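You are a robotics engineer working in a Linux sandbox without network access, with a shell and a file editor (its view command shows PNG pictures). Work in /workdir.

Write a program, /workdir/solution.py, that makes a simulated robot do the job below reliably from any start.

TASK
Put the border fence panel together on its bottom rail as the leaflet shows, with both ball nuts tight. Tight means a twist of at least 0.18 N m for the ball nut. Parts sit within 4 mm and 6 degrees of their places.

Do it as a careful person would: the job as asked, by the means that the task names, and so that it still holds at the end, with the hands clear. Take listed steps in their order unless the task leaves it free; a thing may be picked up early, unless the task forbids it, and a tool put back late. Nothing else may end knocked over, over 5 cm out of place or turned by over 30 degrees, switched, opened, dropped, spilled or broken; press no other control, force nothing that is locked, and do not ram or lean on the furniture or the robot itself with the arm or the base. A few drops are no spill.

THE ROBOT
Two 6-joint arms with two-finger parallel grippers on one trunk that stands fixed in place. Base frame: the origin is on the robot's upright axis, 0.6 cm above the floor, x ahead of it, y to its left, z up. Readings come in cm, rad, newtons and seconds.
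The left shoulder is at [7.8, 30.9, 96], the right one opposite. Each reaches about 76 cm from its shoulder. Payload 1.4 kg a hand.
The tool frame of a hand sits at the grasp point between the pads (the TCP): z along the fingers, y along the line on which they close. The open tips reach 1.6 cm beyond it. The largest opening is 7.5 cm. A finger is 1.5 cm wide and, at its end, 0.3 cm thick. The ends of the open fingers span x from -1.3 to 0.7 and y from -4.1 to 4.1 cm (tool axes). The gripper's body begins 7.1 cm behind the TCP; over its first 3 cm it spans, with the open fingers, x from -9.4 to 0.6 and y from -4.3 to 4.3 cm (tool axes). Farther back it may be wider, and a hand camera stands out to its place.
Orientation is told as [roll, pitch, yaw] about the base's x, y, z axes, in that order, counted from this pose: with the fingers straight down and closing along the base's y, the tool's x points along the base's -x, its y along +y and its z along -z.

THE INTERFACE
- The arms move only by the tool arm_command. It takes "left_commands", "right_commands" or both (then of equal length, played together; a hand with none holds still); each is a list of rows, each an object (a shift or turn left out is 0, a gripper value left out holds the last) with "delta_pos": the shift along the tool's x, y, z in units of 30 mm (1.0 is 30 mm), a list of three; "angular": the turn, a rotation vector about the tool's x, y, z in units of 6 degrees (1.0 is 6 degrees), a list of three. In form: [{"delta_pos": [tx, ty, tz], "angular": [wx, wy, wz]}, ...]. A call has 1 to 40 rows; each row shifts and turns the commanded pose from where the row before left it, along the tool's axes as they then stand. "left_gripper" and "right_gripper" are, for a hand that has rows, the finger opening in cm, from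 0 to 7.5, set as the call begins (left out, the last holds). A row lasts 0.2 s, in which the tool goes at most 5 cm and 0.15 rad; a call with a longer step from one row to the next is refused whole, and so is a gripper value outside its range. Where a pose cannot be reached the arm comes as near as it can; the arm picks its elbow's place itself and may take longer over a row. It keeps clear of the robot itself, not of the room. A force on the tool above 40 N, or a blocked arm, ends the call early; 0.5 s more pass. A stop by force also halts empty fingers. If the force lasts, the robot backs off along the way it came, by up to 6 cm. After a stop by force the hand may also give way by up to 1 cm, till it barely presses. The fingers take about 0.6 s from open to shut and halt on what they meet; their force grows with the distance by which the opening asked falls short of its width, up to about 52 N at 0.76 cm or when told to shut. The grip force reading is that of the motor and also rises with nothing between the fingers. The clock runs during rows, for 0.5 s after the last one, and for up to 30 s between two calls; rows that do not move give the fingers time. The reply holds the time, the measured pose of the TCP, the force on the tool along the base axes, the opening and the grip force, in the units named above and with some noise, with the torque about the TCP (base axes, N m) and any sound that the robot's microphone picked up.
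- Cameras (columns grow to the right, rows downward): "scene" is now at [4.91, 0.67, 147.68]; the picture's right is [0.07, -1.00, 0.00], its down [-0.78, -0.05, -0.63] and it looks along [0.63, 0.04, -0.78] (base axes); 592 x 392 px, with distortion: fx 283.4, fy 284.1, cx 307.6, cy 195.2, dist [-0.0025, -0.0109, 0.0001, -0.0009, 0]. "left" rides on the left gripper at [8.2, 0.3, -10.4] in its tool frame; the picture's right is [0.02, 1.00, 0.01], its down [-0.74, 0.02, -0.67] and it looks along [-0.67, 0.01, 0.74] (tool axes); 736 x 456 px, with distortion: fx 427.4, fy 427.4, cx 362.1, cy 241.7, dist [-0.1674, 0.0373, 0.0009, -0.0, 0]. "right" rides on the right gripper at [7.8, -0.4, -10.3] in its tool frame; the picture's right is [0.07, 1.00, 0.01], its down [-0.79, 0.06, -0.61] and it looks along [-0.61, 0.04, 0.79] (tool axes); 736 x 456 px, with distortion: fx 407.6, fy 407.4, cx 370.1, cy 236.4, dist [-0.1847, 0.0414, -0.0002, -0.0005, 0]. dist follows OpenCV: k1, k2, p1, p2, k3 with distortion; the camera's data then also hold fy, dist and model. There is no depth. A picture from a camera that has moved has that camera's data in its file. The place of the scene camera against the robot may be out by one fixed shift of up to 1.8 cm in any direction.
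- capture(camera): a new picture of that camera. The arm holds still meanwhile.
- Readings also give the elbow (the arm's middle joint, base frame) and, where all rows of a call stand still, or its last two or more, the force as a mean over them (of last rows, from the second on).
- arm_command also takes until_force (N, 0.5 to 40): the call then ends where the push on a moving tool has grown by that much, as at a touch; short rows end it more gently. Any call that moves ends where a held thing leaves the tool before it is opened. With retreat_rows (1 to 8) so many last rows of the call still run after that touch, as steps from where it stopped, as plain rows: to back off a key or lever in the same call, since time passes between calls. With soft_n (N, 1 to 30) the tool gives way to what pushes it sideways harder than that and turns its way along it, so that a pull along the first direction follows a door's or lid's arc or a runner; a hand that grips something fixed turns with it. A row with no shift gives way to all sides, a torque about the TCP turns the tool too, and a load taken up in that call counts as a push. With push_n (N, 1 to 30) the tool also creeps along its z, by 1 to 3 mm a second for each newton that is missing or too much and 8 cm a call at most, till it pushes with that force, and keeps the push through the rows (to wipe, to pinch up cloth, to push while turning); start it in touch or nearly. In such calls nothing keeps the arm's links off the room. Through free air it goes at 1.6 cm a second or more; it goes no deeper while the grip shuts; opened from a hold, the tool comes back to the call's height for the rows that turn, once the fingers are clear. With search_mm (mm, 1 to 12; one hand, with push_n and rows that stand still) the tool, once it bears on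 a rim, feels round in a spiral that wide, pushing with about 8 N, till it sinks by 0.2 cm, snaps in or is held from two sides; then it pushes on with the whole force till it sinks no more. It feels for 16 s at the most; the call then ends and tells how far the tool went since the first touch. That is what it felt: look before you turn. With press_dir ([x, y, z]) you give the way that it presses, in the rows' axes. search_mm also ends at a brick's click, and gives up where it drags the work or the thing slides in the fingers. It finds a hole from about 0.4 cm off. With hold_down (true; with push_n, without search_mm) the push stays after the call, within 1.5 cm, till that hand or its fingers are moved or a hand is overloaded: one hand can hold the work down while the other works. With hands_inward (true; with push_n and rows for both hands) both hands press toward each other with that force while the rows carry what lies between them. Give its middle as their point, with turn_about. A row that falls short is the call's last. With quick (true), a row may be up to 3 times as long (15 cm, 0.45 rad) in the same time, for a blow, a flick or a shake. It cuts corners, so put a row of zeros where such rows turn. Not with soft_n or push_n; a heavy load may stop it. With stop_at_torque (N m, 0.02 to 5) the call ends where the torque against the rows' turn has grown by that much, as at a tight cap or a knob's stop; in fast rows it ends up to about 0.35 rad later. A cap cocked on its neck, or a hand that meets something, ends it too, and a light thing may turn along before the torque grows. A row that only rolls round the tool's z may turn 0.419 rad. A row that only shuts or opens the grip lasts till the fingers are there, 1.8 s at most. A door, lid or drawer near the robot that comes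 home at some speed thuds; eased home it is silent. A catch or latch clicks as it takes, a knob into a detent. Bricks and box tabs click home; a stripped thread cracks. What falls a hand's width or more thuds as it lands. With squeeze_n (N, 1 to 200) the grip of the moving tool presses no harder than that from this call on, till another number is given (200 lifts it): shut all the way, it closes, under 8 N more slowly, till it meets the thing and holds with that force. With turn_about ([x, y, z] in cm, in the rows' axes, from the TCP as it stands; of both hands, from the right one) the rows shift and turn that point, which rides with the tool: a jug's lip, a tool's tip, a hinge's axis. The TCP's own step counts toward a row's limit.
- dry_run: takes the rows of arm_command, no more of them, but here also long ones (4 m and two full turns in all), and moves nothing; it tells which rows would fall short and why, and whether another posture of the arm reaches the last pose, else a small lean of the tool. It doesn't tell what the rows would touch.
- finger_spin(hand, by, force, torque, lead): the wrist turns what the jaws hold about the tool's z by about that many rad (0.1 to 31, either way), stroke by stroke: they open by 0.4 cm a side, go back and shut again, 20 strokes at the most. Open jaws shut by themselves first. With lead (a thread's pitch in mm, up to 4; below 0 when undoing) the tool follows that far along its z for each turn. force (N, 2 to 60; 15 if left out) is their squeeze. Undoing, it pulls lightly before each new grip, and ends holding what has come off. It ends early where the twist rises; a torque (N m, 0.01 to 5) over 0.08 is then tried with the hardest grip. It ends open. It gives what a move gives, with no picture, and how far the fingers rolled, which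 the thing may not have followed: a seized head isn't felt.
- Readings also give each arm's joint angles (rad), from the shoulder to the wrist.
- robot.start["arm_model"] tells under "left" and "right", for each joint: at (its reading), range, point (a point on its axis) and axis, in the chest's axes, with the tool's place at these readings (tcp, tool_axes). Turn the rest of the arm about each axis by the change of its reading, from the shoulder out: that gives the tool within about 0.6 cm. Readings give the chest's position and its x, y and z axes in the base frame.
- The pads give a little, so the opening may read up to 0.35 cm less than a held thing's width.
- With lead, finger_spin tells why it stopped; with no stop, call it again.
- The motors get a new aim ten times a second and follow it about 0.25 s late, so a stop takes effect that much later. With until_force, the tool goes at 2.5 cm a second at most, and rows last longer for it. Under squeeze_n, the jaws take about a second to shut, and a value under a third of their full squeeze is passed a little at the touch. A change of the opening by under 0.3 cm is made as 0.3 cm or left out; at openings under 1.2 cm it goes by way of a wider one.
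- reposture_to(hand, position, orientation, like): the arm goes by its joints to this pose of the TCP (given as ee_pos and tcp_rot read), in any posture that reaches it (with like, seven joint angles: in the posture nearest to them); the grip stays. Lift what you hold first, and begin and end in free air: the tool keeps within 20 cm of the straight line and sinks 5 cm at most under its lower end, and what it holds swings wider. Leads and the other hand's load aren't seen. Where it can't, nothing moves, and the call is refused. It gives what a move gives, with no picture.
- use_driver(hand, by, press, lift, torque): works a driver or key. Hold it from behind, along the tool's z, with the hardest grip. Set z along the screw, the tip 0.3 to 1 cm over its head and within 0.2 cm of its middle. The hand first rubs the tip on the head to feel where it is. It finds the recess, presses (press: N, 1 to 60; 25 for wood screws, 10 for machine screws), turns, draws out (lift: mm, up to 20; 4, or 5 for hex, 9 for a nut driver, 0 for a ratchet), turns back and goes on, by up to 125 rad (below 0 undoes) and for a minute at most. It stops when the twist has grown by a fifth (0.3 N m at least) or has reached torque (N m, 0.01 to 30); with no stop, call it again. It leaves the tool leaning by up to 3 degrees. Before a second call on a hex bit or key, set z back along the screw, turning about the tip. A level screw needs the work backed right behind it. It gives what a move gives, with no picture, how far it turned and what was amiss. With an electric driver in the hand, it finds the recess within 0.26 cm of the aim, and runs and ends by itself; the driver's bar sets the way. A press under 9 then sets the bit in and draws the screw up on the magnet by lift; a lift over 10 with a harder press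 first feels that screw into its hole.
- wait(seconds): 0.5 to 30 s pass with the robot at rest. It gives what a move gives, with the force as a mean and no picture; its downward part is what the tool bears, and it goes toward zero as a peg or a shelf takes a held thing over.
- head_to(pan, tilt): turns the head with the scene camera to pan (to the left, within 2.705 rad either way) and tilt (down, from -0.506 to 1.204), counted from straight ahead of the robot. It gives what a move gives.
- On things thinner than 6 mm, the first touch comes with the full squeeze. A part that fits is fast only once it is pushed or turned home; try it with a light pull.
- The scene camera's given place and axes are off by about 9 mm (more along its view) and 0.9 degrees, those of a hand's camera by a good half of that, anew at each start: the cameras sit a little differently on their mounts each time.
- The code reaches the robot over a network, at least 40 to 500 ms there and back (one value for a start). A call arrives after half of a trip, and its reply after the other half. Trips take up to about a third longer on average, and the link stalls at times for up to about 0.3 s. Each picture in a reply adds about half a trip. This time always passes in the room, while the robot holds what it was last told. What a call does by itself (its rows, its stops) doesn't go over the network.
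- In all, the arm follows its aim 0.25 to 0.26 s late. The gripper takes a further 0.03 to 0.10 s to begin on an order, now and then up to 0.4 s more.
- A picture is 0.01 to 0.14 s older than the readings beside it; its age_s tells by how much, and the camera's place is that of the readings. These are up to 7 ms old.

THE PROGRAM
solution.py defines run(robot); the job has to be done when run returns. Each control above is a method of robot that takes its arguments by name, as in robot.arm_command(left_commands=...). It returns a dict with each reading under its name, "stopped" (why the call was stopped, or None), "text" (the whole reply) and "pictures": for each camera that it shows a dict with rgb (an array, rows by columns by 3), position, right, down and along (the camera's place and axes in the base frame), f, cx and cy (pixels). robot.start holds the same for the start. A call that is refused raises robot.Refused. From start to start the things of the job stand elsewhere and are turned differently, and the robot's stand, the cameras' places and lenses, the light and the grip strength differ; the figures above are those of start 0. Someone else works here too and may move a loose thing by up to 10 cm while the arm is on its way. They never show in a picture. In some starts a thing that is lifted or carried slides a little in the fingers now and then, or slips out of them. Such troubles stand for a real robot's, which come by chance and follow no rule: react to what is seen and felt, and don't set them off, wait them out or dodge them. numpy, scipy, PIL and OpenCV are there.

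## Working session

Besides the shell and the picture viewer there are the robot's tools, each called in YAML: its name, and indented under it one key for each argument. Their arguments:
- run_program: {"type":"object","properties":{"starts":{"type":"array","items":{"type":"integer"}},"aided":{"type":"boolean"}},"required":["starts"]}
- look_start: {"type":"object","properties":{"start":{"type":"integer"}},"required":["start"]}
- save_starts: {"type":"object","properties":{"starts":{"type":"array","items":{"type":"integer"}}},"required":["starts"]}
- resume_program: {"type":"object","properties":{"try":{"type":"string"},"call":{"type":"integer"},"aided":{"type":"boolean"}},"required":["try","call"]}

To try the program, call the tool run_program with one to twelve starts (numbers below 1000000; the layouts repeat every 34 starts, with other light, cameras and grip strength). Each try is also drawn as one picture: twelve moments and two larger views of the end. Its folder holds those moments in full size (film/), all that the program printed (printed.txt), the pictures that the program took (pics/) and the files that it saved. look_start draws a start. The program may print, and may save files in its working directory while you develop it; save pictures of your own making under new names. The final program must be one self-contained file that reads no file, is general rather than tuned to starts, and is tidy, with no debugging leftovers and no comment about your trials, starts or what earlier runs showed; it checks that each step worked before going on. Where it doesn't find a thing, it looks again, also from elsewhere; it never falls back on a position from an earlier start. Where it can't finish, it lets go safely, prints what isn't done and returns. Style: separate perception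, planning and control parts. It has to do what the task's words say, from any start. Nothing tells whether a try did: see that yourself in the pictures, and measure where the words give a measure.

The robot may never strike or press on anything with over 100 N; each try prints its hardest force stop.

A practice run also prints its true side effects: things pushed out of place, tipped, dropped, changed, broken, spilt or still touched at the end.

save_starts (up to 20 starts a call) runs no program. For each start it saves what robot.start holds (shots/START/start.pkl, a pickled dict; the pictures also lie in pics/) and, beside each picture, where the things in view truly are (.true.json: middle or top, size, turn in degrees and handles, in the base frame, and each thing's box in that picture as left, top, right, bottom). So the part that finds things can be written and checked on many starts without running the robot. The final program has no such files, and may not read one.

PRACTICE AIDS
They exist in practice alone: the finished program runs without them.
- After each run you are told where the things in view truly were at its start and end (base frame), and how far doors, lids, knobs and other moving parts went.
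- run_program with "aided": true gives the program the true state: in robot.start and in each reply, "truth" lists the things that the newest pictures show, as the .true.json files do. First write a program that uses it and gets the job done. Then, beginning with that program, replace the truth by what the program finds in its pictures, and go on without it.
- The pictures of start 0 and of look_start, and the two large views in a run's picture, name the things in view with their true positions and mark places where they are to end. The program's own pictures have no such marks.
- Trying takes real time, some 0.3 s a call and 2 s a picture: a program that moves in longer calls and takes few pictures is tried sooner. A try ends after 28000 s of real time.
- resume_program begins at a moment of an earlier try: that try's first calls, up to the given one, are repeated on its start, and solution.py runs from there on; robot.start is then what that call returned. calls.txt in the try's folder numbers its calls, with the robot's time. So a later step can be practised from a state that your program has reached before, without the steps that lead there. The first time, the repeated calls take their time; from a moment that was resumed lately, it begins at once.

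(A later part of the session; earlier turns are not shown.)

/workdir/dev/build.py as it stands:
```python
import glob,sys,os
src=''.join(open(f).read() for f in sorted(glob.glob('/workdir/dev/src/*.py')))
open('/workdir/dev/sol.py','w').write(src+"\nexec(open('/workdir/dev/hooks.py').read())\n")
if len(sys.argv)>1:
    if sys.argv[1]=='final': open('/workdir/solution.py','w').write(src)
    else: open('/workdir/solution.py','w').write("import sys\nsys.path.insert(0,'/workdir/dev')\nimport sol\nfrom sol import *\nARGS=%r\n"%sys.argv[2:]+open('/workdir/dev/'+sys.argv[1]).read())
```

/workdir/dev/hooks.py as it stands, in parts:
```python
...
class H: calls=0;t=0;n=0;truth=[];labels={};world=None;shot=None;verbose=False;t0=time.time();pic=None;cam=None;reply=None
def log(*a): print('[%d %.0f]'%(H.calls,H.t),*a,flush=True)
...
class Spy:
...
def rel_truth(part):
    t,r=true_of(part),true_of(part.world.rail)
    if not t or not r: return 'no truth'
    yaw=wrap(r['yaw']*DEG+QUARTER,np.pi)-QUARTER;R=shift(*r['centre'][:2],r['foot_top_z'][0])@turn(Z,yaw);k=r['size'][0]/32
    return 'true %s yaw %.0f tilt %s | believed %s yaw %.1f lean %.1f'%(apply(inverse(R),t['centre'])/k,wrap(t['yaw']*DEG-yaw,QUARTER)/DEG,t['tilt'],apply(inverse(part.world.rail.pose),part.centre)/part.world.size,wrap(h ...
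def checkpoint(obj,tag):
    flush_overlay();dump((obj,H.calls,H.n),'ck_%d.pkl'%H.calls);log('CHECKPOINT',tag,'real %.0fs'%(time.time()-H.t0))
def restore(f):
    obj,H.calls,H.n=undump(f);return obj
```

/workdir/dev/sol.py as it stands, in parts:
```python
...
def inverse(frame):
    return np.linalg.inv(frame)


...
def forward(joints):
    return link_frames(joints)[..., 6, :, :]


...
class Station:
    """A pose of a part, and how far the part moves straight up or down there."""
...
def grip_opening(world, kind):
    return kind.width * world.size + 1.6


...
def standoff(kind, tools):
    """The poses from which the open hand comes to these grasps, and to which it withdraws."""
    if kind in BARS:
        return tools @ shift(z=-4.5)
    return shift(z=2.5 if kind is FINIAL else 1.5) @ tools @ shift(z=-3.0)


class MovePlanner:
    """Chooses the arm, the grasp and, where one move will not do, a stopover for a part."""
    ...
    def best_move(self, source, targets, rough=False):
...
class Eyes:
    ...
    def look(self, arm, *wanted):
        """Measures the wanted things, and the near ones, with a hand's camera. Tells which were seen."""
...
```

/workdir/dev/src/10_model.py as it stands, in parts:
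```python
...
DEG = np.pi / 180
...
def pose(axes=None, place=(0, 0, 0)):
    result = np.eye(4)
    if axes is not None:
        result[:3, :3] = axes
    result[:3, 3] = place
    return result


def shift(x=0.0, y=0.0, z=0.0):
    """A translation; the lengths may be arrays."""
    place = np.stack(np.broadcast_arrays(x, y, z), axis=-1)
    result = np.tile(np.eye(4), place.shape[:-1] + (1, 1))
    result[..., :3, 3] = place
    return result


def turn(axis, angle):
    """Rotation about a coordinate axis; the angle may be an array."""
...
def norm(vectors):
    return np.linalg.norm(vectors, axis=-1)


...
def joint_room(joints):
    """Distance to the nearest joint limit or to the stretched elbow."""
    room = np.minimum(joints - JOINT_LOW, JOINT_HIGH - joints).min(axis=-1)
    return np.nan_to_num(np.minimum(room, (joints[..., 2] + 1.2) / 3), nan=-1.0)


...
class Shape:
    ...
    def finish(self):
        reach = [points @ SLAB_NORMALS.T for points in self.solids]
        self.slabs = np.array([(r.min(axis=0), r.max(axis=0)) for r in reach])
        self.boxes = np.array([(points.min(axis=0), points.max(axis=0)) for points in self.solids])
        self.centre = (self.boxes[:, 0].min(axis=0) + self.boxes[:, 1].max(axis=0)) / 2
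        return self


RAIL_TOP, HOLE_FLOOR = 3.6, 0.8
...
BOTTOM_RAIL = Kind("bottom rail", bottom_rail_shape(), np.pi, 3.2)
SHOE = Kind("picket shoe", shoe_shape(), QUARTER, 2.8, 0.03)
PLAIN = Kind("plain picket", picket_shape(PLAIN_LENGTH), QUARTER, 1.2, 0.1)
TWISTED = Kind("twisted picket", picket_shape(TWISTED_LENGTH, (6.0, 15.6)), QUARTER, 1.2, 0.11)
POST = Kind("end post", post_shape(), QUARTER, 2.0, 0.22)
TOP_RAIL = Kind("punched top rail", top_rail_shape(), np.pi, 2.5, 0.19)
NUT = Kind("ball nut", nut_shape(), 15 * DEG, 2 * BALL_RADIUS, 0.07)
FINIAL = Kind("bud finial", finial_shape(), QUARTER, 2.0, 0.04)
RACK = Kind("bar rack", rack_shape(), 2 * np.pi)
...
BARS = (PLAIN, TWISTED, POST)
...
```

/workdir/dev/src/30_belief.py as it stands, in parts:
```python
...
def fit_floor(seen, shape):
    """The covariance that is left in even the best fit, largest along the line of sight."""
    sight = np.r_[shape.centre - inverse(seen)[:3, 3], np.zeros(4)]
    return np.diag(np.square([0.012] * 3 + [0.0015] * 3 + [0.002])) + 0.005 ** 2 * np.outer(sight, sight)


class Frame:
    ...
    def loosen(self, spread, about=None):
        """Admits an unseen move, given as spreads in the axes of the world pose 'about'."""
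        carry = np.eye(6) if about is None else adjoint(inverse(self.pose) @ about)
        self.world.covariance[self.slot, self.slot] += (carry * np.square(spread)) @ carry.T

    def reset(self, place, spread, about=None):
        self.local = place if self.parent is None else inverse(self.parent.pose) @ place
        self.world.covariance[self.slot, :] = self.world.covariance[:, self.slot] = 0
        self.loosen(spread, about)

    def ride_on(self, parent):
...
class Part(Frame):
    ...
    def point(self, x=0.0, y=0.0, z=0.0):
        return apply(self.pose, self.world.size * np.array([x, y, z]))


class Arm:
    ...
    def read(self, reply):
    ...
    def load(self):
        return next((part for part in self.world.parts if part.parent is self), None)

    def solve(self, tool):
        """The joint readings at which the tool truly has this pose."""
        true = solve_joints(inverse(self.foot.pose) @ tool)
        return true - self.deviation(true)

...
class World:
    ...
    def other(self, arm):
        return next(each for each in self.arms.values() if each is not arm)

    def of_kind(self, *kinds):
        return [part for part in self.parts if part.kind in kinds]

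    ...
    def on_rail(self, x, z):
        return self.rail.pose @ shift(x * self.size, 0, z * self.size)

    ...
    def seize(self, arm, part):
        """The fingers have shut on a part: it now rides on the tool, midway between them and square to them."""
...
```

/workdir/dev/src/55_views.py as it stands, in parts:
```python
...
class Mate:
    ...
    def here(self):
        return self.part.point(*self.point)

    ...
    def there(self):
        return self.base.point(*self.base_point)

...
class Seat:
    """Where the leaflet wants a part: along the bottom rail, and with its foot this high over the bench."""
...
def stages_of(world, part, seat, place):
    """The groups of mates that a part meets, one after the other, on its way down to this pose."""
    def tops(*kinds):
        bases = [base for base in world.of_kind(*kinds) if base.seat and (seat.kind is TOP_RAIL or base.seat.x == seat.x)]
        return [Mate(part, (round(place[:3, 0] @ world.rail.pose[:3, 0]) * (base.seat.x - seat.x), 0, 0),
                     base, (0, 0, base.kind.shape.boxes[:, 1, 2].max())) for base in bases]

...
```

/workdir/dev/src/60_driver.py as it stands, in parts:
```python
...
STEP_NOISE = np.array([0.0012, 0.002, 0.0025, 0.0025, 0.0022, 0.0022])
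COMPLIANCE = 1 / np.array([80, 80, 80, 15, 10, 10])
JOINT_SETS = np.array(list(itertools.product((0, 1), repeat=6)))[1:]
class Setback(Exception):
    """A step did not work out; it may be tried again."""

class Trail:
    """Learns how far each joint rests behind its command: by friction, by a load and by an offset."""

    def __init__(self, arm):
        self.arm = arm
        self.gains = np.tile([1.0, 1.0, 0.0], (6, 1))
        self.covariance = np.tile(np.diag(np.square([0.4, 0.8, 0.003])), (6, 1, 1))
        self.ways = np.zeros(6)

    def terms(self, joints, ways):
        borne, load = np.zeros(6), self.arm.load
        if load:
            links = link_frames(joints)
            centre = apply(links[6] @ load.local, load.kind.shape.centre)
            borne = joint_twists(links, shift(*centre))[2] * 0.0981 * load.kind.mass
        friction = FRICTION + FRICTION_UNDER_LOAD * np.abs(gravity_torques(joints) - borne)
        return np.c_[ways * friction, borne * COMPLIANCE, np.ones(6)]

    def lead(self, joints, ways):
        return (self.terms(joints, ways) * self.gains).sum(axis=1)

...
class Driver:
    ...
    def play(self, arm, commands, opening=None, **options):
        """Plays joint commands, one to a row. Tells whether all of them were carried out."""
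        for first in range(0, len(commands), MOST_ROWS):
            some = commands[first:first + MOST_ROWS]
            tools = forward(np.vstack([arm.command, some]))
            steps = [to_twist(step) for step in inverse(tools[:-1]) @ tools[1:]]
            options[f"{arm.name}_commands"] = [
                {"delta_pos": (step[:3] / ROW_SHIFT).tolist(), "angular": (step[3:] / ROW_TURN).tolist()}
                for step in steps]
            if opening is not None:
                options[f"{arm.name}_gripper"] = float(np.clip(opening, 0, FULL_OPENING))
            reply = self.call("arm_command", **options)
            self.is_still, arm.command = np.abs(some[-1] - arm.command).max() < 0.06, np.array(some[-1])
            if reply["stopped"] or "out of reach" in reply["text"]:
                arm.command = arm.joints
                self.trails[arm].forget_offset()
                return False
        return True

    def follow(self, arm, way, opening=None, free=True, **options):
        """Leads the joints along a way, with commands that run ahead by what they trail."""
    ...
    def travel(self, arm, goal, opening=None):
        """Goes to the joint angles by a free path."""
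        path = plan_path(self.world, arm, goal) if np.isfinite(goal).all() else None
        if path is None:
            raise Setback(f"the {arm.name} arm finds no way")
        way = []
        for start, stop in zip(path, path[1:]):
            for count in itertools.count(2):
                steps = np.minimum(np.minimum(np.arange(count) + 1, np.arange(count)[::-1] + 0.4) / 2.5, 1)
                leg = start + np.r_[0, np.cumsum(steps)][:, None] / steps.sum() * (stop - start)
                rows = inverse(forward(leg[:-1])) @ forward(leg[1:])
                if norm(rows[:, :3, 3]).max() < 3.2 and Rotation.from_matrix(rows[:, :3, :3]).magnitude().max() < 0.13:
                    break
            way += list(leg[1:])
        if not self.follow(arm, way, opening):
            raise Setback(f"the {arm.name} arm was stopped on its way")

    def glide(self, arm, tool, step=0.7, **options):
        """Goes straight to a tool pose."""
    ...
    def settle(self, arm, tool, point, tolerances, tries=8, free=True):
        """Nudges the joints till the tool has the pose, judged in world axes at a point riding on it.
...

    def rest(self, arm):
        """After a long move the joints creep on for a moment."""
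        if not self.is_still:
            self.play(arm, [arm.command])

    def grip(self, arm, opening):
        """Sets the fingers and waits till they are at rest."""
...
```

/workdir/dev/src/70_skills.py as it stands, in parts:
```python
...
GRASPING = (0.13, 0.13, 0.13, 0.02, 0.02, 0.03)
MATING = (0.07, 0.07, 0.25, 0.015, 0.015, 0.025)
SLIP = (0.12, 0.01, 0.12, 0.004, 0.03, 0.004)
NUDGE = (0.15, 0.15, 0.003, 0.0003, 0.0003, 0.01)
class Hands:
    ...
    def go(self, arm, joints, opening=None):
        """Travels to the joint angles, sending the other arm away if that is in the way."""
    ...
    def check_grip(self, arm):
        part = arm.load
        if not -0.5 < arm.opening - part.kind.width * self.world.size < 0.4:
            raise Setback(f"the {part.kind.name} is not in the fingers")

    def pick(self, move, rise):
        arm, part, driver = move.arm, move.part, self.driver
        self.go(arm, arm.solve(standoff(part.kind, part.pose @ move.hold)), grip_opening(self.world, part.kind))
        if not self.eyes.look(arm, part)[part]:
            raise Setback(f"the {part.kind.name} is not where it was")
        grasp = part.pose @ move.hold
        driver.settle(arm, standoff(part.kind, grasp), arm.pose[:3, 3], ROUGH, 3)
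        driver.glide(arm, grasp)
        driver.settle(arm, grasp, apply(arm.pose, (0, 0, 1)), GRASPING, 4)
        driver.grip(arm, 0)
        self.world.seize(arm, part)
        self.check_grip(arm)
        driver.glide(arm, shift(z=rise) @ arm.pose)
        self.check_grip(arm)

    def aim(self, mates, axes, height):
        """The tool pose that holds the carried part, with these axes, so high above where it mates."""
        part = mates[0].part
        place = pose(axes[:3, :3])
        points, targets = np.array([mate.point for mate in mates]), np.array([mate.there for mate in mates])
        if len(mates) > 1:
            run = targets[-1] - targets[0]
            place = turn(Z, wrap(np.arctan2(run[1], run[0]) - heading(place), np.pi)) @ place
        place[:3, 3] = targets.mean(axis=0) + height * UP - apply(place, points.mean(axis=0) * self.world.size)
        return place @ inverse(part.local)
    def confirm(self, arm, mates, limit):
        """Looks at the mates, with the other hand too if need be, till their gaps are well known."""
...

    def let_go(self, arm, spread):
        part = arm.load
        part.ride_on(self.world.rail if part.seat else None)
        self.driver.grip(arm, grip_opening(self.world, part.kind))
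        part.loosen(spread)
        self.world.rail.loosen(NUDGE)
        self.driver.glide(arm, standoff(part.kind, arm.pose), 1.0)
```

run_program:
  starts: [0,1,2,3]
  aided: true

```text
start 0: the program ran to its end; ended at 23 s after 13 calls; force stops 0; side effects: none; picture: runs/015_start0/film.png
truly, at the start (base frame, cm): bottom rail middle [50.9, -12.8, 75.2], turned -84.0 degrees; picket shoe middle [30.6, 14.3, 74.2], turned 107.0 degrees; plain picket middle [50.2, 31.3, 83.9], turned 109.0 degrees; bud finial middle [70.7, -47.1, 77.2], turned 152.0 degrees; picket shoe middle [34.0, 2.3, 74.2], turned 1.0 degrees; twisted picket middle [54.0, 27.0, 84.9], turned 108.0 degrees; bud finial middle [45.7, -62.2, 76.4], turned -165.0 degrees; picket shoe middle [37.2, -5.4, 74.2], turned 144.0 degrees; twisted picket middle [55.7, 21.5, 84.9], turned -78.0 degrees; bud finial middle [57.5, -42.0, 77.2], turned -157.0 degrees; picket shoe middle [46.5, 30.4, 75.1], turned -1.0 degrees; plain picket middle [57.5, 16.1, 83.9], turned 107.0 degrees; bud finial middle [40.1, -19.7, 76.4], turned 176.0 degrees; end post middle [44.7, 25.1, 83.2], turned -161.0 degrees; end post middle [47.1, 17.6, 83.2], turned -72.0 degrees; punched top rail middle [59.0, -36.2, 75.5], turned -143.0 degrees
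truly, at the end (base frame, cm): bottom rail middle [50.9, -12.8, 75.2], turned -84.0 degrees; picket shoe middle [30.6, 14.3, 74.2], turned 107.0 degrees; plain picket middle [50.2, 31.3, 83.9], turned 109.0 degrees; bud finial middle [70.7, -47.1, 77.2], turned 152.0 degrees; picket shoe middle [34.0, 2.3, 74.2], turned 1.0 degrees; twisted picket middle [54.0, 27.0, 84.9], turned 108.0 degrees; bud finial middle [45.7, -62.2, 76.4], turned -165.0 degrees; picket shoe middle [37.2, -5.4, 74.2], turned 144.0 degrees; twisted picket middle [55.7, 21.5, 84.9], turned -78.0 degrees; bud finial middle [57.5, -42.0, 77.2], turned -157.0 degrees; picket shoe middle [46.5, 30.4, 75.1], turned -1.0 degrees; plain picket middle [57.5, 16.1, 83.9], turned 107.0 degrees; bud finial middle [40.1, -19.7, 76.4], turned 176.0 degrees; end post middle [44.7, 25.1, 83.2], turned -161.0 degrees; end post middle [47.1, 17.6, 83.2], turned -72.0 degrees; punched top rail middle [59.0, -36.2, 75.5], turned -143.0 degrees
begin 15:00:11 2938
eff [ 1.56 -0.06  0.06  0.09 -0.27 -0.16]
[3 3] !! arm_command stopped in row 2 (left hand): the force on the tool changed by as much as was asked; the commanded pose now lies on the row's line, as far along as the tool got stopped in row 2 (left hand): the force on the tool changed by as much as was asked; the commanded pose now lies on the row's line, as far along as the tool got
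stopped in row 2 (left hand): the force on the tool changed by as much as was asked; the commanded pose now lies on the row's line, as far along as the tool got , tilt: [0.072, 0.892]
stopped in row 2 (left hand): the force on the tool changed by as much as was asked; the commanded pose now lies on the row's line, as far along as the tool got
[-1.8  -0.07 -4.2   1.12  0.16  0.08]
[-1.8  -0.07 -4.2   1.12  0.16  0.08]
[-1.8  -0.07 -4.2   1.12  0.16  0.08]
5.2 [-1.46 -0.15 -4.27  0.89  0.25 -0.25] , tilt: [0.072, 0.892]
6.0 [-1.85 -0.11 -4.2   1.08  0.3   0.06]
6.8 [-1.85 -0.11 -4.2   1.08  0.3   0.06]
eff [0. 0. 0. 0. 0. 0.]
eff [ 2.24  6.78 -5.08 12.74  0.24  3.07]
eff [0. 0. 0. 0. 0. 0.]
eff [ 0.15  0.26  1.9  -1.2   5.25  1.86]
end 15:00:24 23.2 13.177656173706055

start 1: the program ran to its end; ended at 27 s after 13 calls; force stops 0; side effects: none; picture: runs/015_start1/film.png
truly, at the start (base frame, cm): bottom rail middle [42.4, 3.9, 75.0], turned -80.0 degrees; picket shoe middle [25.8, 14.3, 74.0], turned 51.0 degrees; plain picket middle [46.4, 45.6, 84.1], turned 99.0 degrees; bud finial middle [53.9, 0.9, 76.2], turned 62.0 degrees; picket shoe middle [23.6, 39.6, 74.9], turned -85.0 degrees; twisted picket middle [47.0, 39.7, 85.2], turned 91.0 degrees; bud finial middle [40.5, -44.7, 77.2], turned 83.0 degrees; picket shoe middle [41.5, 39.5, 74.9], turned -179.0 degrees; twisted picket middle [50.3, 32.1, 85.2], turned 112.0 degrees; bud finial middle [41.9, -29.9, 77.2], turned -93.0 degrees; picket shoe middle [30.8, 7.1, 74.0], turned -81.0 degrees; plain picket middle [48.2, 27.7, 84.1], turned 96.0 degrees; bud finial middle [28.6, -43.9, 76.2], turned 76.0 degrees; end post middle [37.1, 39.8, 83.4], turned -81.0 degrees;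 end post middle [37.9, 31.6, 83.4], turned 96.0 degrees; punched top rail middle [45.1, -23.6, 75.4], turned -166.0 degrees
truly, at the end (base frame, cm): bottom rail middle [42.4, 3.9, 75.0], turned -80.0 degrees; picket shoe middle [25.8, 14.3, 74.0], turned 51.0 degrees; plain picket middle [46.4, 45.6, 84.1], turned 99.0 degrees; bud finial middle [53.9, 0.9, 76.2], turned 62.0 degrees; picket shoe middle [23.6, 39.6, 74.9], turned -85.0 degrees; twisted picket middle [47.0, 39.7, 85.2], turned 91.0 degrees; bud finial middle [40.5, -44.7, 77.2], turned 83.0 degrees; picket shoe middle [41.5, 39.5, 74.9], turned -179.0 degrees; twisted picket middle [50.3, 32.1, 85.2], turned 112.0 degrees; bud finial middle [41.9, -29.9, 77.2], turned -93.0 degrees; picket shoe middle [30.8, 7.1, 74.0], turned -81.0 degrees; plain picket middle [48.2, 27.7, 84.1], turned 96.0 degrees; bud finial middle [28.6, -43.9, 76.2], turned 76.0 degrees; end post middle [37.1, 39.8, 83.4], turned -81.0 degrees; end post middle [37.9, 31.6, 83.4], turned 96.0 degrees; punched top rail middle [45.1, -23.6, 75.4], turned -166.0 degrees
begin 15:00:24 2947
eff [-0.1   0.08 -0.01  0.09  0.29 -0.04]
[3 4] !! arm_command stopped in row 2 (left hand): the force on the tool changed by as much as was asked; the commanded pose now lies on the row's line, as far along as the tool got stopped in row 2 (left hand): the force on the tool changed by as much as was asked; the commanded pose now lies on the row's line, as far along as the tool got
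stopped in row 2 (left hand): the force on the tool changed by as much as was asked; the commanded pose now lies on the row's line, as far along as the tool got , tilt: [0.014, 1.054]
stopped in row 2 (left hand): the force on the tool changed by as much as was asked; the commanded pose now lies on the row's line, as far along as the tool got
[-0.16 -1.13  0.45 -2.16  0.9  -0.07]
[-0.31 -0.14  0.19 -1.9   0.45 -0.08]
[-0.31 -0.14  0.19 -1.9   0.45 -0.08]
6.8 [ 1.39 -0.78  0.49 -3.62  0.36  1.76] , tilt: [0.014, 1.054]
8.0 [ 1.39 -0.92  0.35 -3.56  0.35  1.76]
9.0 [ 1.39 -0.92  0.35 -3.56  0.35  1.76]
eff [0. 0. 0. 0. 0. 0.]
eff [ 0.41 -1.09 -1.09  0.08  4.44 -1.85]
eff [0. 0. 0. 0. 0. 0.]
eff [  5.71   3.28 -10.23   0.81  -0.22   5.28]
end 15:00:39 26.7 15.380858421325684

start 2: the program ran to its end; ended at 24 s after 13 calls; force stops 0; side effects: none; picture: runs/015_start2/film.png
truly, at the start (base frame, cm): bottom rail middle [48.8, -15.4, 75.7], turned -120.0 degrees; picket shoe middle [59.1, 28.2, 75.6], turned -39.0 degrees; plain picket middle [78.9, 14.8, 84.7], turned 61.0 degrees; bud finial middle [47.3, -37.9, 77.7], turned 44.0 degrees; picket shoe middle [51.9, 21.2, 74.7], turned 94.0 degrees; twisted picket middle [76.0, 9.6, 85.7], turned 147.0 degrees; bud finial middle [39.2, -57.0, 77.7], turned 110.0 degrees; picket shoe middle [72.0, -11.7, 74.7], turned 138.0 degrees; twisted picket middle [73.2, 4.4, 85.7], turned 156.0 degrees; bud finial middle [33.3, -42.5, 77.7], turned -128.0 degrees; picket shoe middle [71.9, 23.3, 75.6], turned 146.0 degrees; plain picket middle [70.3, -0.8, 84.7], turned -33.0 degrees; bud finial middle [38.9, -2.2, 76.9], turned -110.0 degrees; end post middle [68.1, 15.3, 83.9], turned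 -121.0 degrees; end post middle [64.1, 8.1, 83.9], turned 61.0 degrees; punched top rail middle [37.1, -35.3, 76.2], turned -33.0 degrees
truly, at the end (base frame, cm): bottom rail middle [48.8, -15.4, 75.7], turned -120.0 degrees; picket shoe middle [59.1, 28.2, 75.6], turned -39.0 degrees; plain picket middle [78.9, 14.8, 84.7], turned 61.0 degrees; bud finial middle [47.3, -37.9, 77.7], turned 44.0 degrees; picket shoe middle [51.9, 21.2, 74.7], turned 94.0 degrees; twisted picket middle [76.0, 9.6, 85.7], turned 147.0 degrees; bud finial middle [39.2, -57.0, 77.7], turned 110.0 degrees; picket shoe middle [72.0, -11.7, 74.7], turned 138.0 degrees; twisted picket middle [73.2, 4.4, 85.7], turned 156.0 degrees; bud finial middle [33.3, -42.5, 77.7], turned -128.0 degrees; picket shoe middle [71.9, 23.3, 75.6], turned 146.0 degrees; plain picket middle [70.3, -0.8, 84.7], turned -33.0 degrees; bud finial middle [38.9, -2.2, 76.9], turned -110.0 degrees; end post middle [68.1, 15.3, 83.9], turned -121.0 degrees; end post middle [64.1, 8.1, 83.9], turned 61.0 degrees; punched top rail middle [37.1, -35.3, 76.2], turned -33.0 degrees
begin 15:00:29 2956
eff [0. 0. 0. 0. 0. 0.]
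[3 3] !! arm_command stopped in row 2 (left hand): the force on the tool changed by as much as was asked; the commanded pose now lies on the row's line, as far along as the tool got stopped in row 2 (left hand): the force on the tool changed by as much as was asked; the commanded pose now lies on the row's line, as far along as the tool got
stopped in row 2 (left hand): the force on the tool changed by as much as was asked; the commanded pose now lies on the row's line, as far along as the tool got , tilt: [-0.248, 0.965]
stopped in row 2 (left hand): the force on the tool changed by as much as was asked; the commanded pose now lies on the row's line, as far along as the tool got
[-0.02 -0.15 -1.65  1.6   0.02  0.02]
[-0.03  0.03 -1.9   2.1   0.02  0.04]
[-0.03  0.03 -1.9   2.1   0.02  0.04]
5.5 [-1.67 -0.16 -1.97  2.25  0.24  0.16] , tilt: [-0.248, 0.965]
6.4 [-1.66 -0.01 -1.83  2.18  0.23  0.16]
7.2 [-1.66 -0.01 -1.83  2.18  0.23  0.16]
eff [0. 0. 0. 0. 0. 0.]
eff [ 9.66 -0.1  -1.67  2.33 -2.73  5.08]
eff [0. 0. 0. 0. 0. 0.]
eff [-5.5   6.96 -8.9   4.11  2.09 -3.73]
end 15:00:43 23.9 14.196300268173218

start 3: the program ran to its end; ended at 25 s after 13 calls; force stops 0; side effects: none; picture: runs/015_start3/film.png
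truly, at the start (base frame, cm): bottom rail middle [48.3, 3.3, 75.5], turned -67.0 degrees; picket shoe middle [34.2, 39.0, 75.5], turned -117.0 degrees; plain picket middle [49.6, 46.0, 83.8], turned -90.0 degrees; bud finial middle [39.0, -24.8, 77.6], turned -175.0 degrees; picket shoe middle [32.3, 16.0, 74.7], turned -140.0 degrees; twisted picket middle [49.9, 40.6, 84.8], turned 94.0 degrees; bud finial middle [34.9, -35.2, 76.7], turned -57.0 degrees; picket shoe middle [33.4, 56.4, 74.7], turned 168.0 degrees; twisted picket middle [50.3, 35.2, 84.8], turned 94.0 degrees; bud finial middle [50.5, -25.3, 77.6], turned 25.0 degrees; picket shoe middle [33.4, 10.2, 74.7], turned 109.0 degrees; plain picket middle [50.7, 29.7, 83.8], turned 179.0 degrees; end post middle [41.0, 41.0, 83.1], turned 95.0 degrees; end post middle [41.5, 33.5, 83.1], turned 1.0 degrees; punched top rail middle [49.7, -19.5, 76.3], turned 7.0 degrees; ball nut middle [53.7, -44.3, 75.2], turned -35.0 degrees
truly, at the end (base frame, cm): bottom rail middle [48.3, 3.3, 75.5], turned -67.0 degrees; picket shoe middle [34.2, 39.0, 75.5], turned -117.0 degrees; plain picket middle [49.6, 46.0, 83.8], turned -90.0 degrees; bud finial middle [39.0, -24.8, 77.6], turned -175.0 degrees; picket shoe middle [32.3, 16.0, 74.7], turned -140.0 degrees; twisted picket middle [49.9, 40.6, 84.8], turned 94.0 degrees; bud finial middle [34.9, -35.2, 76.7], turned -57.0 degrees; picket shoe middle [33.4, 56.4, 74.7], turned 168.0 degrees; twisted picket middle [50.3, 35.2, 84.8], turned 94.0 degrees; bud finial middle [50.5, -25.3, 77.6], turned 25.0 degrees; picket shoe middle [33.4, 10.2, 74.7], turned 109.0 degrees; plain picket middle [50.7, 29.7, 83.8], turned 179.0 degrees; end post middle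 [41.0, 41.0, 83.1], turned 95.0 degrees; end post middle [41.5, 33.5, 83.1], turned 1.0 degrees; punched top rail middle [49.7, -19.5, 76.3], turned 7.0 degrees; ball nut middle [53.7, -44.3, 75.2], turned -35.0 degrees
begin 15:00:29 2977
eff [ 0.4   0.51 -0.5   1.12  0.18  0.21]
[3 3] !! arm_command stopped in row 2 (left hand): the force on the tool changed by as much as was asked; the commanded pose now lies on the row's line, as far along as the tool got stopped in row 2 (left hand): the force on the tool changed by as much as was asked; the commanded pose now lies on the row's line, as far along as the tool got
stopped in row 2 (left hand): the force on the tool changed by as much as was asked; the commanded pose now lies on the row's line, as far along as the tool got , tilt: [0.099, 1.016]
stopped in row 2 (left hand): the force on the tool changed by as much as was asked; the commanded pose now lies on the row's line, as far along as the tool got
[-1.19 -1.88  1.87 -2.04  0.09 -1.82]
[-0.4  -1.48  0.97 -1.47 -0.22 -0.17]
[-0.4  -1.48  0.97 -1.47 -0.22 -0.17]
6.1 [-1.28 -1.8   1.76 -2.18  0.04 -1.84] , tilt: [0.099, 1.016]
7.0 [-1.28 -1.8   1.76 -2.18  0.04 -1.84]
8.0 [-1.28 -1.8   1.76 -2.18  0.04 -1.84]
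eff [0. 0. 0. 0. 0. 0.]
eff [-0.05  4.49 -1.95  1.56 -1.88  0.01]
eff [0. 0. 0. 0. 0. 0.]
eff [ 6.64 -6.8   7.25  1.73 -7.02  3.08]
end 15:00:45 25.0 15.391684770584106
```

View /workdir/tmp/a.png

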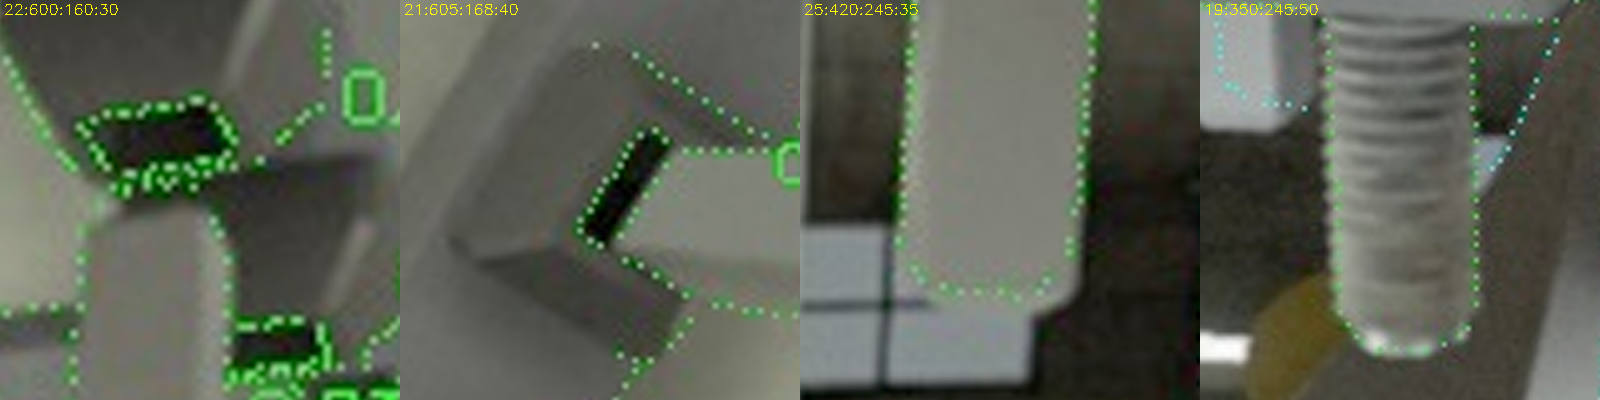

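```bash
cd /workdir/dev
python3 - <<'E'
p='src/10_model.py';s=open(p).read()
for a,b in (("2.8, 0.03)","2.8, 0.05)"),("1.2, 0.1)","1.2, 0.22)"),("1.2, 0.11)","1.2, 0.24)"),("2.0, 0.22)","2.0, 0.4)"),("2.5, 0.19)","2.5, 0.4)"),("BALL_RADIUS, 0.07)","BALL_RADIUS, 0.12)"),("2.0, 0.04)","2.0, 0.07)")):
    assert a in s;s=s.replace(a,b)
s=s.replace("""        self.centre = (self.boxes[:, 0].min(axis=0) + self.boxes[:, 1].max(axis=0)) / 2
""","""        low, high = self.boxes[:, 0].min(axis=0), self.boxes[:, 1].max(axis=0)
        self.centre, self.extent = (low + high) / 2, high - low
""")
open(p,'w').write(s)
p='src/55_views.py';s=open(p).read()
s=s.replace("base.kind.shape.boxes[:, 1, 2].max()","base.kind.shape.extent[2]")
open(p,'w').write(s)
p='src/30_belief.py';s=open(p).read()
s=s.replace("""    return np.diag(np.square([0.012] * 3 + [0.0015] * 3 + [0.002])) + 0.005 ** 2 * np.outer(sight, sight)""",
"""    spin = 0.0015 + 0.005 * norm(sight) / shape.extent[0] ** 2
    return np.diag(np.square([0.012] * 3 + [0.0015, 0.0015, spin, 0.002])) + 0.005 ** 2 * np.outer(sight, sight)""")
open(p,'w').write(s)
p='src/60_driver.py';s=open(p).read()
s=s.replace("[80, 80, 80, 15, 10, 10]","[80, 80, 80, 10, 10, 10]")
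s=s.replace("0.0981 * load.kind.mass","0.0981 * load.kind.mass * load.world.size ** 3")
s=s.replace('''    def rest(self, arm):''','''    def wiggle(self, arm, tool, point, radius, swing):
        """Spirals out from a tool pose and comes back to it, swinging about the upright through a point."""
        rows = np.arange(1, 22)
        growth = np.minimum(rows / 14, (rows[-1] - rows) / 5).clip(0, 1)
        offsets = shift(radius * growth * np.cos(1.15 * rows), radius * growth * np.sin(1.15 * rows))
        way = arm.solve(offsets @ shift(*point) @ turn(Z, swing * growth * np.sin(0.65 * rows)) @ shift(*-point) @ tool)
        self.follow(arm, way[joint_room(way) > -0.02], free=False)

    def relax(self, arm):
        """Stops pushing and bearing: the hand gives way to what it holds."""
        trail = self.trails[arm]
        for _ in range(3):
            slack = arm.joints + trail.gains[:, 2]
            if (np.abs(arm.command - slack) < 0.008 + trail.lead(arm.joints, 1) - trail.lead(arm.joints, 0)).all():
                break
            self.play(arm, [(arm.command + slack) / 2, slack])

    def rest(self, arm):''')
open(p,'w').write(s)
p='src/70_skills.py';s=open(p).read()
s=s.replace("MATING = (0.07, 0.07, 0.25, 0.015, 0.015, 0.025)","MATING = (0.1, 0.1, 0.35, 0.02, 0.02, 0.035)")
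s=s.replace('''        driver.grip(arm, 0)
        self.world.seize(arm, part)
        self.check_grip(arm)
        driver.glide(arm, shift(z=rise) @ arm.pose)
        self.check_grip(arm)
''','''        driver.grip(arm, 0)
        driver.relax(arm)
        self.world.seize(arm, part)
        self.check_grip(arm)
        self.lift(arm, rise)

    def lift(self, arm, rise):
        """Raises the load, by stages if it comes out of a hole in which it may jam."""
        start = arm.pose
        for height in (1.8, rise) if arm.load.kind in BARS else (rise,):
            self.driver.glide(arm, shift(z=height) @ start, free=height == rise)
            if arm.pose[2, 3] - start[2, 3] < 0.85 * height - 1.1:
                raise Setback(f"the {arm.load.kind.name} does not come up")
        self.check_grip(arm)
''')
s=s[:s.index("    def let_go(")]+'''    def engage(self, arm, mates, axes):
        """Lowers the load till its mates have entered each other."""
        driver, part = self.driver, arm.load
        span = max(abs(mate.point[0]) for mate in mates)
        tolerances = np.minimum(MATING, (1, 1, 1, 1, 1, 0.12 / (span + 1)))

        def is_in():
            if part.kind is TOP_RAIL:
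                part.loosen(SLIP, arm.pose)
                self.eyes.look(watcher, *things)
            log('   depth', [mate.here - mate.there for mate in mates], (arm.command - arm.joints - driver.trails[arm].lead(arm.joints, 0)) * 1e3)
            return all(mate.here[2] < mate.there[2] - 0.5 for mate in mates)

        for attempt in range(4):
            if attempt or part.kind is TOP_RAIL or mates[0].doubt > 0.13:
                driver.glide(arm, self.aim(mates, axes, 0.9))
                watcher, things = self.confirm(arm, mates, 0.1 / (1 + attempt))
                log('doubt', mates[0].doubt, rel_truth(part))
            middle = np.mean([mate.here for mate in mates], axis=0)
            driver.settle(arm, self.aim(mates, axes, 0.6), middle, tolerances, 5)
            driver.glide(arm, self.aim(mates, axes, -1.1), 0.3, free=False)
            if is_in():
                return
            driver.wiggle(arm, self.aim(mates, axes, -1.1), middle, 0.45, 0.35 / (span + 6))
            if is_in():
                return
            part.loosen(SLIP, arm.pose)
            self.world.rail.loosen(NUDGE)
        raise Setback(f"the {part.kind.name} does not go in")

    def let_go(self, arm, spread):
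        part = arm.load
        self.driver.relax(arm)
        part.ride_on(self.world.rail if part.seat else None)
        self.driver.grip(arm, grip_opening(self.world, part.kind))
        part.loosen(spread)
        self.world.rail.loosen(NUDGE)
        self.driver.glide(arm, standoff(part.kind, arm.pose), 1.0)
'''
open(p,'w').write(s)
E
cat > e4.py <<'E'
def do(h,seat):
    w,d,e=h.world,h.driver,h.eyes
    tg=[Station(w.on_rail(seat.x,seat.z)@turn(Z,a),{SHOE:3,FINIAL:4,TOP_RAIL:8}.get(seat.kind,7)) for a in np.arange(0,6.2,seat.kind.period)]
    m=min(filter(None,[MovePlanner(w,p).best_move(Station(p.pose,5),tg) for p in w.of_kind(seat.kind) if not p.seat]),key=lambda m:m.cost)
    arm,part=m.arm,m.part;log('move',seat.kind.name,arm.name,part.centre,m.cost,'hold',m.hold[:3,3],'tilt',np.arccos(-m.hold[2,2])/DEG)
    h.pick(m,5);log('gap',arm.opening,'effort',(arm.command-arm.joints)*1e3,d.trails[arm].gains[:,1])
    stages=stages_of(w,part,seat,m.target.pose);axes=m.target.pose
    h.go(arm,arm.solve(h.aim(stages[0],axes,2.5)));part.loosen(SLIP,arm.pose)
    if seat.kind is SHOE:
        mates=stages[0];d.glide(arm,h.aim(mates,axes,.8));h.confirm(arm,mates,.08);d.settle(arm,h.aim(mates,axes,.15),mates[0].here,(.07,.07,.12,.03,.03,.025))
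    else:
        for mates in stages: h.engage(arm,mates,axes)
        d.glide(arm,shift(z=w.on_rail(seat.x,seat.z)[2,3]-.3-part.pose[2,3])@h.aim(mates,axes,part.pose[2,3]-mates[0].there[2]),.4,free=False)
    log('   down',rel_truth(part),'effort',(arm.command-arm.joints)*1e3,d.trails[arm].gains[:,1])
    part.seat=seat;h.let_go(arm,[.1,.1,.2,.02,.02,.03]);e.look(w.other(arm),part);log(seat.x,rel_truth(part))
    checkpoint(h,'bar')
def run(robot):
    robot=Spy(robot);h=restore('/workdir/runs/013_start0/ck_136.pkl');w,d,e=h.world,h.driver,h.eyes;H.world=w
    for t in d.trails.values(): t.gains[:,1]=1
    for p in w.of_kind(*BARS):
        if not p.seat: p.reset(shift(*p.pose[:3,3])@turn(Z,108*DEG),[.3,.3,.05,.005,.005,.005])
    for seat in [Seat(PLAIN,8.4,HOLE_FLOOR),Seat(TWISTED,-2.8,HOLE_FLOOR),Seat(POST,14,HOLE_FLOOR),Seat(POST,-14,HOLE_FLOOR)][:]: do(h,seat)
E
python3 build.py e4.py
```

```text
(no output)
```

resume_program:
  try: "013_start0"
  call: 136
  aided: true

```text
start 0: the program crashed; ended at 208 s after 14 calls; force stops 0; side effects: fence picket3 is still touched; picture: runs/016_start0/film.png
truly, at the start (base frame, cm): bottom rail middle [50.9, -12.8, 75.2], turned -84.0 degrees; picket shoe middle [30.6, 14.3, 74.2], turned 107.0 degrees; plain picket middle [50.2, 31.3, 83.9], turned 109.0 degrees; bud finial middle [70.7, -47.1, 77.2], turned 152.0 degrees; picket shoe middle [34.0, 2.3, 74.2], turned 1.0 degrees; twisted picket middle [54.0, 27.0, 84.9], turned 108.0 degrees; bud finial middle [45.7, -62.2, 76.4], turned -165.0 degrees; picket shoe middle [37.2, -5.4, 74.2], turned 144.0 degrees; twisted picket middle [55.7, 21.5, 84.9], turned -78.0 degrees; bud finial middle [57.5, -42.0, 77.2], turned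 -157.0 degrees; picket shoe middle [46.5, 30.4, 75.1], turned -1.0 degrees; plain picket middle [57.5, 16.1, 83.9], turned 107.0 degrees; bud finial middle [40.1, -19.7, 76.4], turned 176.0 degrees; end post middle [44.7, 25.1, 83.2], turned -161.0 degrees; end post middle [47.1, 17.6, 83.2], turned -72.0 degrees; punched top rail middle [59.0, -36.2, 75.5], turned -143.0 degrees
truly, at the end (base frame, cm): bottom rail middle [50.9, -12.8, 75.2], turned -84.0 degrees; plain picket middle [50.2, 31.3, 83.9], turned 109.0 degrees; bud finial middle [70.7, -47.1, 77.2], turned 152.0 degrees; twisted picket middle [54.0, 27.0, 84.9], turned 108.0 degrees; bud finial middle [45.7, -62.2, 76.4], turned -165.0 degrees; twisted picket middle [51.2, -15.6, 85.2], turned -174.0 degrees; bud finial middle [57.5, -42.0, 77.2], turned -157.0 degrees; picket shoe middle [46.5, 30.4, 75.1], turned -1.0 degrees; plain picket middle [57.5, 16.1, 83.9], turned 108.0 degrees; end post middle [44.7, 25.1, 83.2], turned -161.0 degrees; end post middle [47.1, 17.6, 83.2], turned -72.0 degrees; punched top rail middle [59.0, -36.2, 75.5], turned -143.0 degrees; ball nut middle [66.6, -20.9, 74.8], turned 65.0 degrees; border fence starter board middle [45.9, 21.3, 75.3], turned -72.0 degrees; border fence leaflet middle [82.7, -9.8, 85.8], turned -82.0 degrees; orange crew shirt middle [57.0, 54.1, 77.7], its own corners (two of the hem, then the upper outer ends) [[47.9, 51.8, 73.8], [57.8, 56.2, 73.5], [51.3, 40.1, 74.6], [49.2, 58.9, 73.5]], the middle of its top edge [68.5, 52.8, 73.8], 12% lying open
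[136 0] move plain picket right [57.89 16.58 83.92] 0.22047844244919235 hold [ 0.    0.38 16.47] tilt 70.00000000002085
[140 199] pic 25 right pl:0.86/5 pl:0.80/2 tw:0.94/0 po:0.79/4
[143 202]    settle 3 1.55 [-0.28 -0.14  0.08] -> [-0.   -0.07 -0.42] F [ 0.4 -0.5  1.4]
[147 207]    settle 3 1.00 [ 0.23 -0.03  0.14] -> [-0.02 -0.01 -0.1 ] F [-1.2 -0.7  1.2]
[150 208] REFUSED row 1 steps farther than a row can; nothing moved
Traceback (most recent call last):
  File "/workdir/dev/sol.py", line 1390, in call
    reply = getattr(self.robot, name)(**arguments)
  File "<string>", line 34, in f
Refused: row 1 steps farther than a row can; nothing moved

The above exception was the direct cause of the following exception:

Traceback (most recent call last):
  File "solution.py", line 27, in run
    for seat in [Seat(PLAIN,8.4,HOLE_FLOOR),Seat(TWISTED,-2.8,HOLE_FLOOR),Seat(POST,14,HOLE_FLOOR),Seat(POST,-14,HOLE_FLOOR)][:]: do(h,seat)
                                                                                                                                  ~~^^^^^^^^
  File "solution.py", line 11, in do
    h.pick(m,5);log('gap',arm.opening,'effort',(arm.command-arm.joints)*1e3,d.trails[arm].gains[:,1])
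    ~~~~~~^^^^^
  File "/workdir/dev/sol.py", line 1593, in pick
    self.lift(arm, rise)
    ~~~~~~~~~^^^^^^^^^^^
  File "/workdir/dev/sol.py", line 1599, in lift
    self.driver.glide(arm, shift(z=height) @ start, free=height == rise)
    ~~~~~~~~~~~~~~~~~^^^^^^^^^^^^^^^^^^^^^^^^^^^^^^^^^^^^^^^^^^^^^^^^^^^
  File "/workdir/dev/sol.py", line 1456, in glide
    return self.follow(arm, way[1:], **options)
           ~~~~~~~~~~~^^^^^^^^^^^^^^^^^^^^^^^^^
  File "/workdir/dev/sol.py", line 1426, in follow
    done = self.play(arm, commands, opening, **options)
  File "/workdir/dev/sol.py", line 1408, in play
    reply = self.call("arm_command", **options)
  File "/workdir/dev/sol.py", line 1392, in call
    raise Setback(f"{name} was refused: {refusal}") from refusal
sol.Setback: arm_command was refused: row 1 steps farther than a row can; nothing moved
```

```bash
cd /workdir/dev; python3 - <<'E'
p='src/60_driver.py';s=open(p).read()
s=s.replace('''        """Plays joint commands, one to a row. Tells whether all of them were carried out."""
''','''        """Plays joint commands, one to a row as far as a row goes. Tells whether all were carried out."""
        way = np.vstack([arm.command, commands])
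        commands = [command for start, stop, length in zip(way, way[1:], row_lengths(way))
                    for command in np.linspace(start, stop, int(length / 0.97) + 2)[1:]]
''')
s=s.replace('''class Trail:''','''def row_lengths(way):
    """The steps between joint angles, as shares of what one row can do."""
    rows = inverse(forward(way[:-1])) @ forward(way[1:])
    return np.maximum(norm(rows[:, :3, 3]) / 4, Rotation.from_matrix(rows[:, :3, :3]).magnitude() / 0.15)


class Trail:''')
s=s.replace('''                rows = inverse(forward(leg[:-1])) @ forward(leg[1:])
                if norm(rows[:, :3, 3]).max() < 3.2 and Rotation.from_matrix(rows[:, :3, :3]).magnitude().max() < 0.13:
''','''                if row_lengths(leg).max() < 0.85:
''')
open(p,'w').write(s)
E
python3 build.py e4.py
```

```text
(no output)
```

resume_program:
  try: "013_start0"
  call: 136
  aided: true

```text
start 0: the program crashed; ended at 409 s after 144 calls; force stops 0; side effects: fence post0 is still touched; picture: runs/017_start0/film.png
truly, at the start (base frame, cm): bottom rail middle [50.9, -12.8, 75.2], turned -84.0 degrees; picket shoe middle [30.6, 14.3, 74.2], turned 107.0 degrees; plain picket middle [50.2, 31.3, 83.9], turned 109.0 degrees; bud finial middle [70.7, -47.1, 77.2], turned 152.0 degrees; picket shoe middle [34.0, 2.3, 74.2], turned 1.0 degrees; twisted picket middle [54.0, 27.0, 84.9], turned 108.0 degrees; bud finial middle [45.7, -62.2, 76.4], turned -165.0 degrees; picket shoe middle [37.2, -5.4, 74.2], turned 144.0 degrees; twisted picket middle [55.7, 21.5, 84.9], turned -78.0 degrees; bud finial middle [57.5, -42.0, 77.2], turned -157.0 degrees; picket shoe middle [46.5, 30.4, 75.1], turned -1.0 degrees; plain picket middle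 [57.5, 16.1, 83.9], turned 107.0 degrees; bud finial middle [40.1, -19.7, 76.4], turned 176.0 degrees; end post middle [44.7, 25.1, 83.2], turned -161.0 degrees; end post middle [47.1, 17.6, 83.2], turned -72.0 degrees; punched top rail middle [59.0, -36.2, 75.5], turned -143.0 degrees
truly, at the end (base frame, cm): bottom rail middle [50.9, -12.8, 75.2], turned -84.0 degrees; picket shoe middle [50.6, -10.1, 77.8], turned 96.0 degrees; plain picket middle [50.2, 31.3, 83.9], turned 109.0 degrees; bud finial middle [70.7, -47.1, 77.2], turned 152.0 degrees; picket shoe middle [51.2, -15.6, 77.8], turned -84.0 degrees; twisted picket middle [50.6, -10.1, 85.2], turned 6.0 degrees; twisted picket middle [51.2, -15.6, 85.2], turned -174.0 degrees; bud finial middle [57.5, -42.0, 77.2], turned -157.0 degrees; plain picket middle [51.8, -21.1, 84.2], turned 96.0 degrees; bud finial middle [40.1, -19.7, 76.4], turned 176.0 degrees; end post middle [49.7, 0.5, 87.3], turned -173.0 degrees; end post middle [52.4, -26.6, 83.5], turned -84.0 degrees; punched top rail middle [59.0, -36.2, 75.5], turned -143.0 degrees; ball nut middle [66.6, -20.9, 74.8], turned 65.0 degrees; ball nut middle [36.3, -32.3, 74.8], turned 82.0 degrees; border fence starter board middle [45.9, 21.3, 75.3], turned -72.0 degrees
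8 1.93 0.97]
[248 366] 14 true [14.06  0.05 10.23] yaw 0 tilt 0 | believed [14.    0.55 10.28] yaw -0.3 lean 1.4
[248 366] pic 40 left bo:0.88/1 sh:0.86/1 sh:0.80/2 !sh:0.09/0 tw:0.90/12 pl:0.90/4 fi:0.90/1
[248 366] CHECKPOINT bar real 226s
[248 366] move end post left [45.18 25.53 83.28] 0.014928160852238574 hold [-0.    0.22 13.19] tilt 34.1904164673468
[251 372] pic 41 left po:0.95/18 pl:0.91/3
[252 373]    settle 1 0.74 [-0.39 -0.18 -0.1 ] -> [-0.14 -0.09 -0.02] F [2.5 0.7 0.4]
[254 376]    settle 1 0.49 [0.14 0.2  0.09] -> [-0.    0.02  0.05] F [-1.2 -0.9  0.2]
[258 381] gap 1.91 effort [  5.55 -20.75 -17.96  -0.62  -1.88  -0.32] [1.   0.85 0.88 0.81 0.95 1.2 ]
[262 386] pic 42 left po:0.99/3 tw:0.94/21
[265 391] pic 43 right bo:0.99/2 sh:0.97/2 sh:0.99/2 !tw:0.87/71 fi:0.93/2
[268 394] doubt 0.05357415901549692 true [-13.62   0.21  13.97] yaw 1 tilt 1 | believed [-13.8    0.4   13.94] yaw -0.0 lean 0.9
[268 394] pic 44 right bo:0.94/1 po:0.90/15 sh:0.80/5 tw:0.89/34
[272 397]    settle 4 0.66 [-0.54  0.22 -0.73] -> [-0.02  0.01  0.19] F [-1.5  1.  -0.7]
[273 399]    depth [array([ 0.45, -0.3 , -0.03])] [ -1.43  18.3   44.19 -24.53   1.3   -8.66]
[274 404]    depth [array([ 0.57, -0.64, -0.02])] [ 3.13 -3.05 27.77 -3.48 -6.24  3.19]
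[277 406] pic 45 left po:0.98/2 tw:0.94/3
Traceback (most recent call last):
  File "solution.py", line 27, in run
    for seat in [Seat(PLAIN,8.4,HOLE_FLOOR),Seat(TWISTED,-2.8,HOLE_FLOOR),Seat(POST,14,HOLE_FLOOR),Seat(POST,-14,HOLE_FLOOR)][:]: do(h,seat)
                                                                                                                                  ~~^^^^^^^^
  File "solution.py", line 17, in do
    for mates in stages: h.engage(arm,mates,axes)
                         ~~~~~~~~^^^^^^^^^^^^^^^^
  File "/workdir/dev/sol.py", line 1654, in engage
    watcher, things = self.confirm(arm, mates, 0.1 / (1 + attempt))
                      ~~~~~~~~~~~~^^^^^^^^^^^^^^^^^^^^^^^^^^^^^^^^^
  File "/workdir/dev/sol.py", line 1633, in confirm
    self.driver.travel(helper, joints, FULL_OPENING)
    ~~~~~~~~~~~~~~~~~~^^^^^^^^^^^^^^^^^^^^^^^^^^^^^^
  File "/workdir/dev/sol.py", line 1444, in travel
    raise Setback(f"the {arm.name} arm finds no way")
sol.Setback: the right arm finds no way
```

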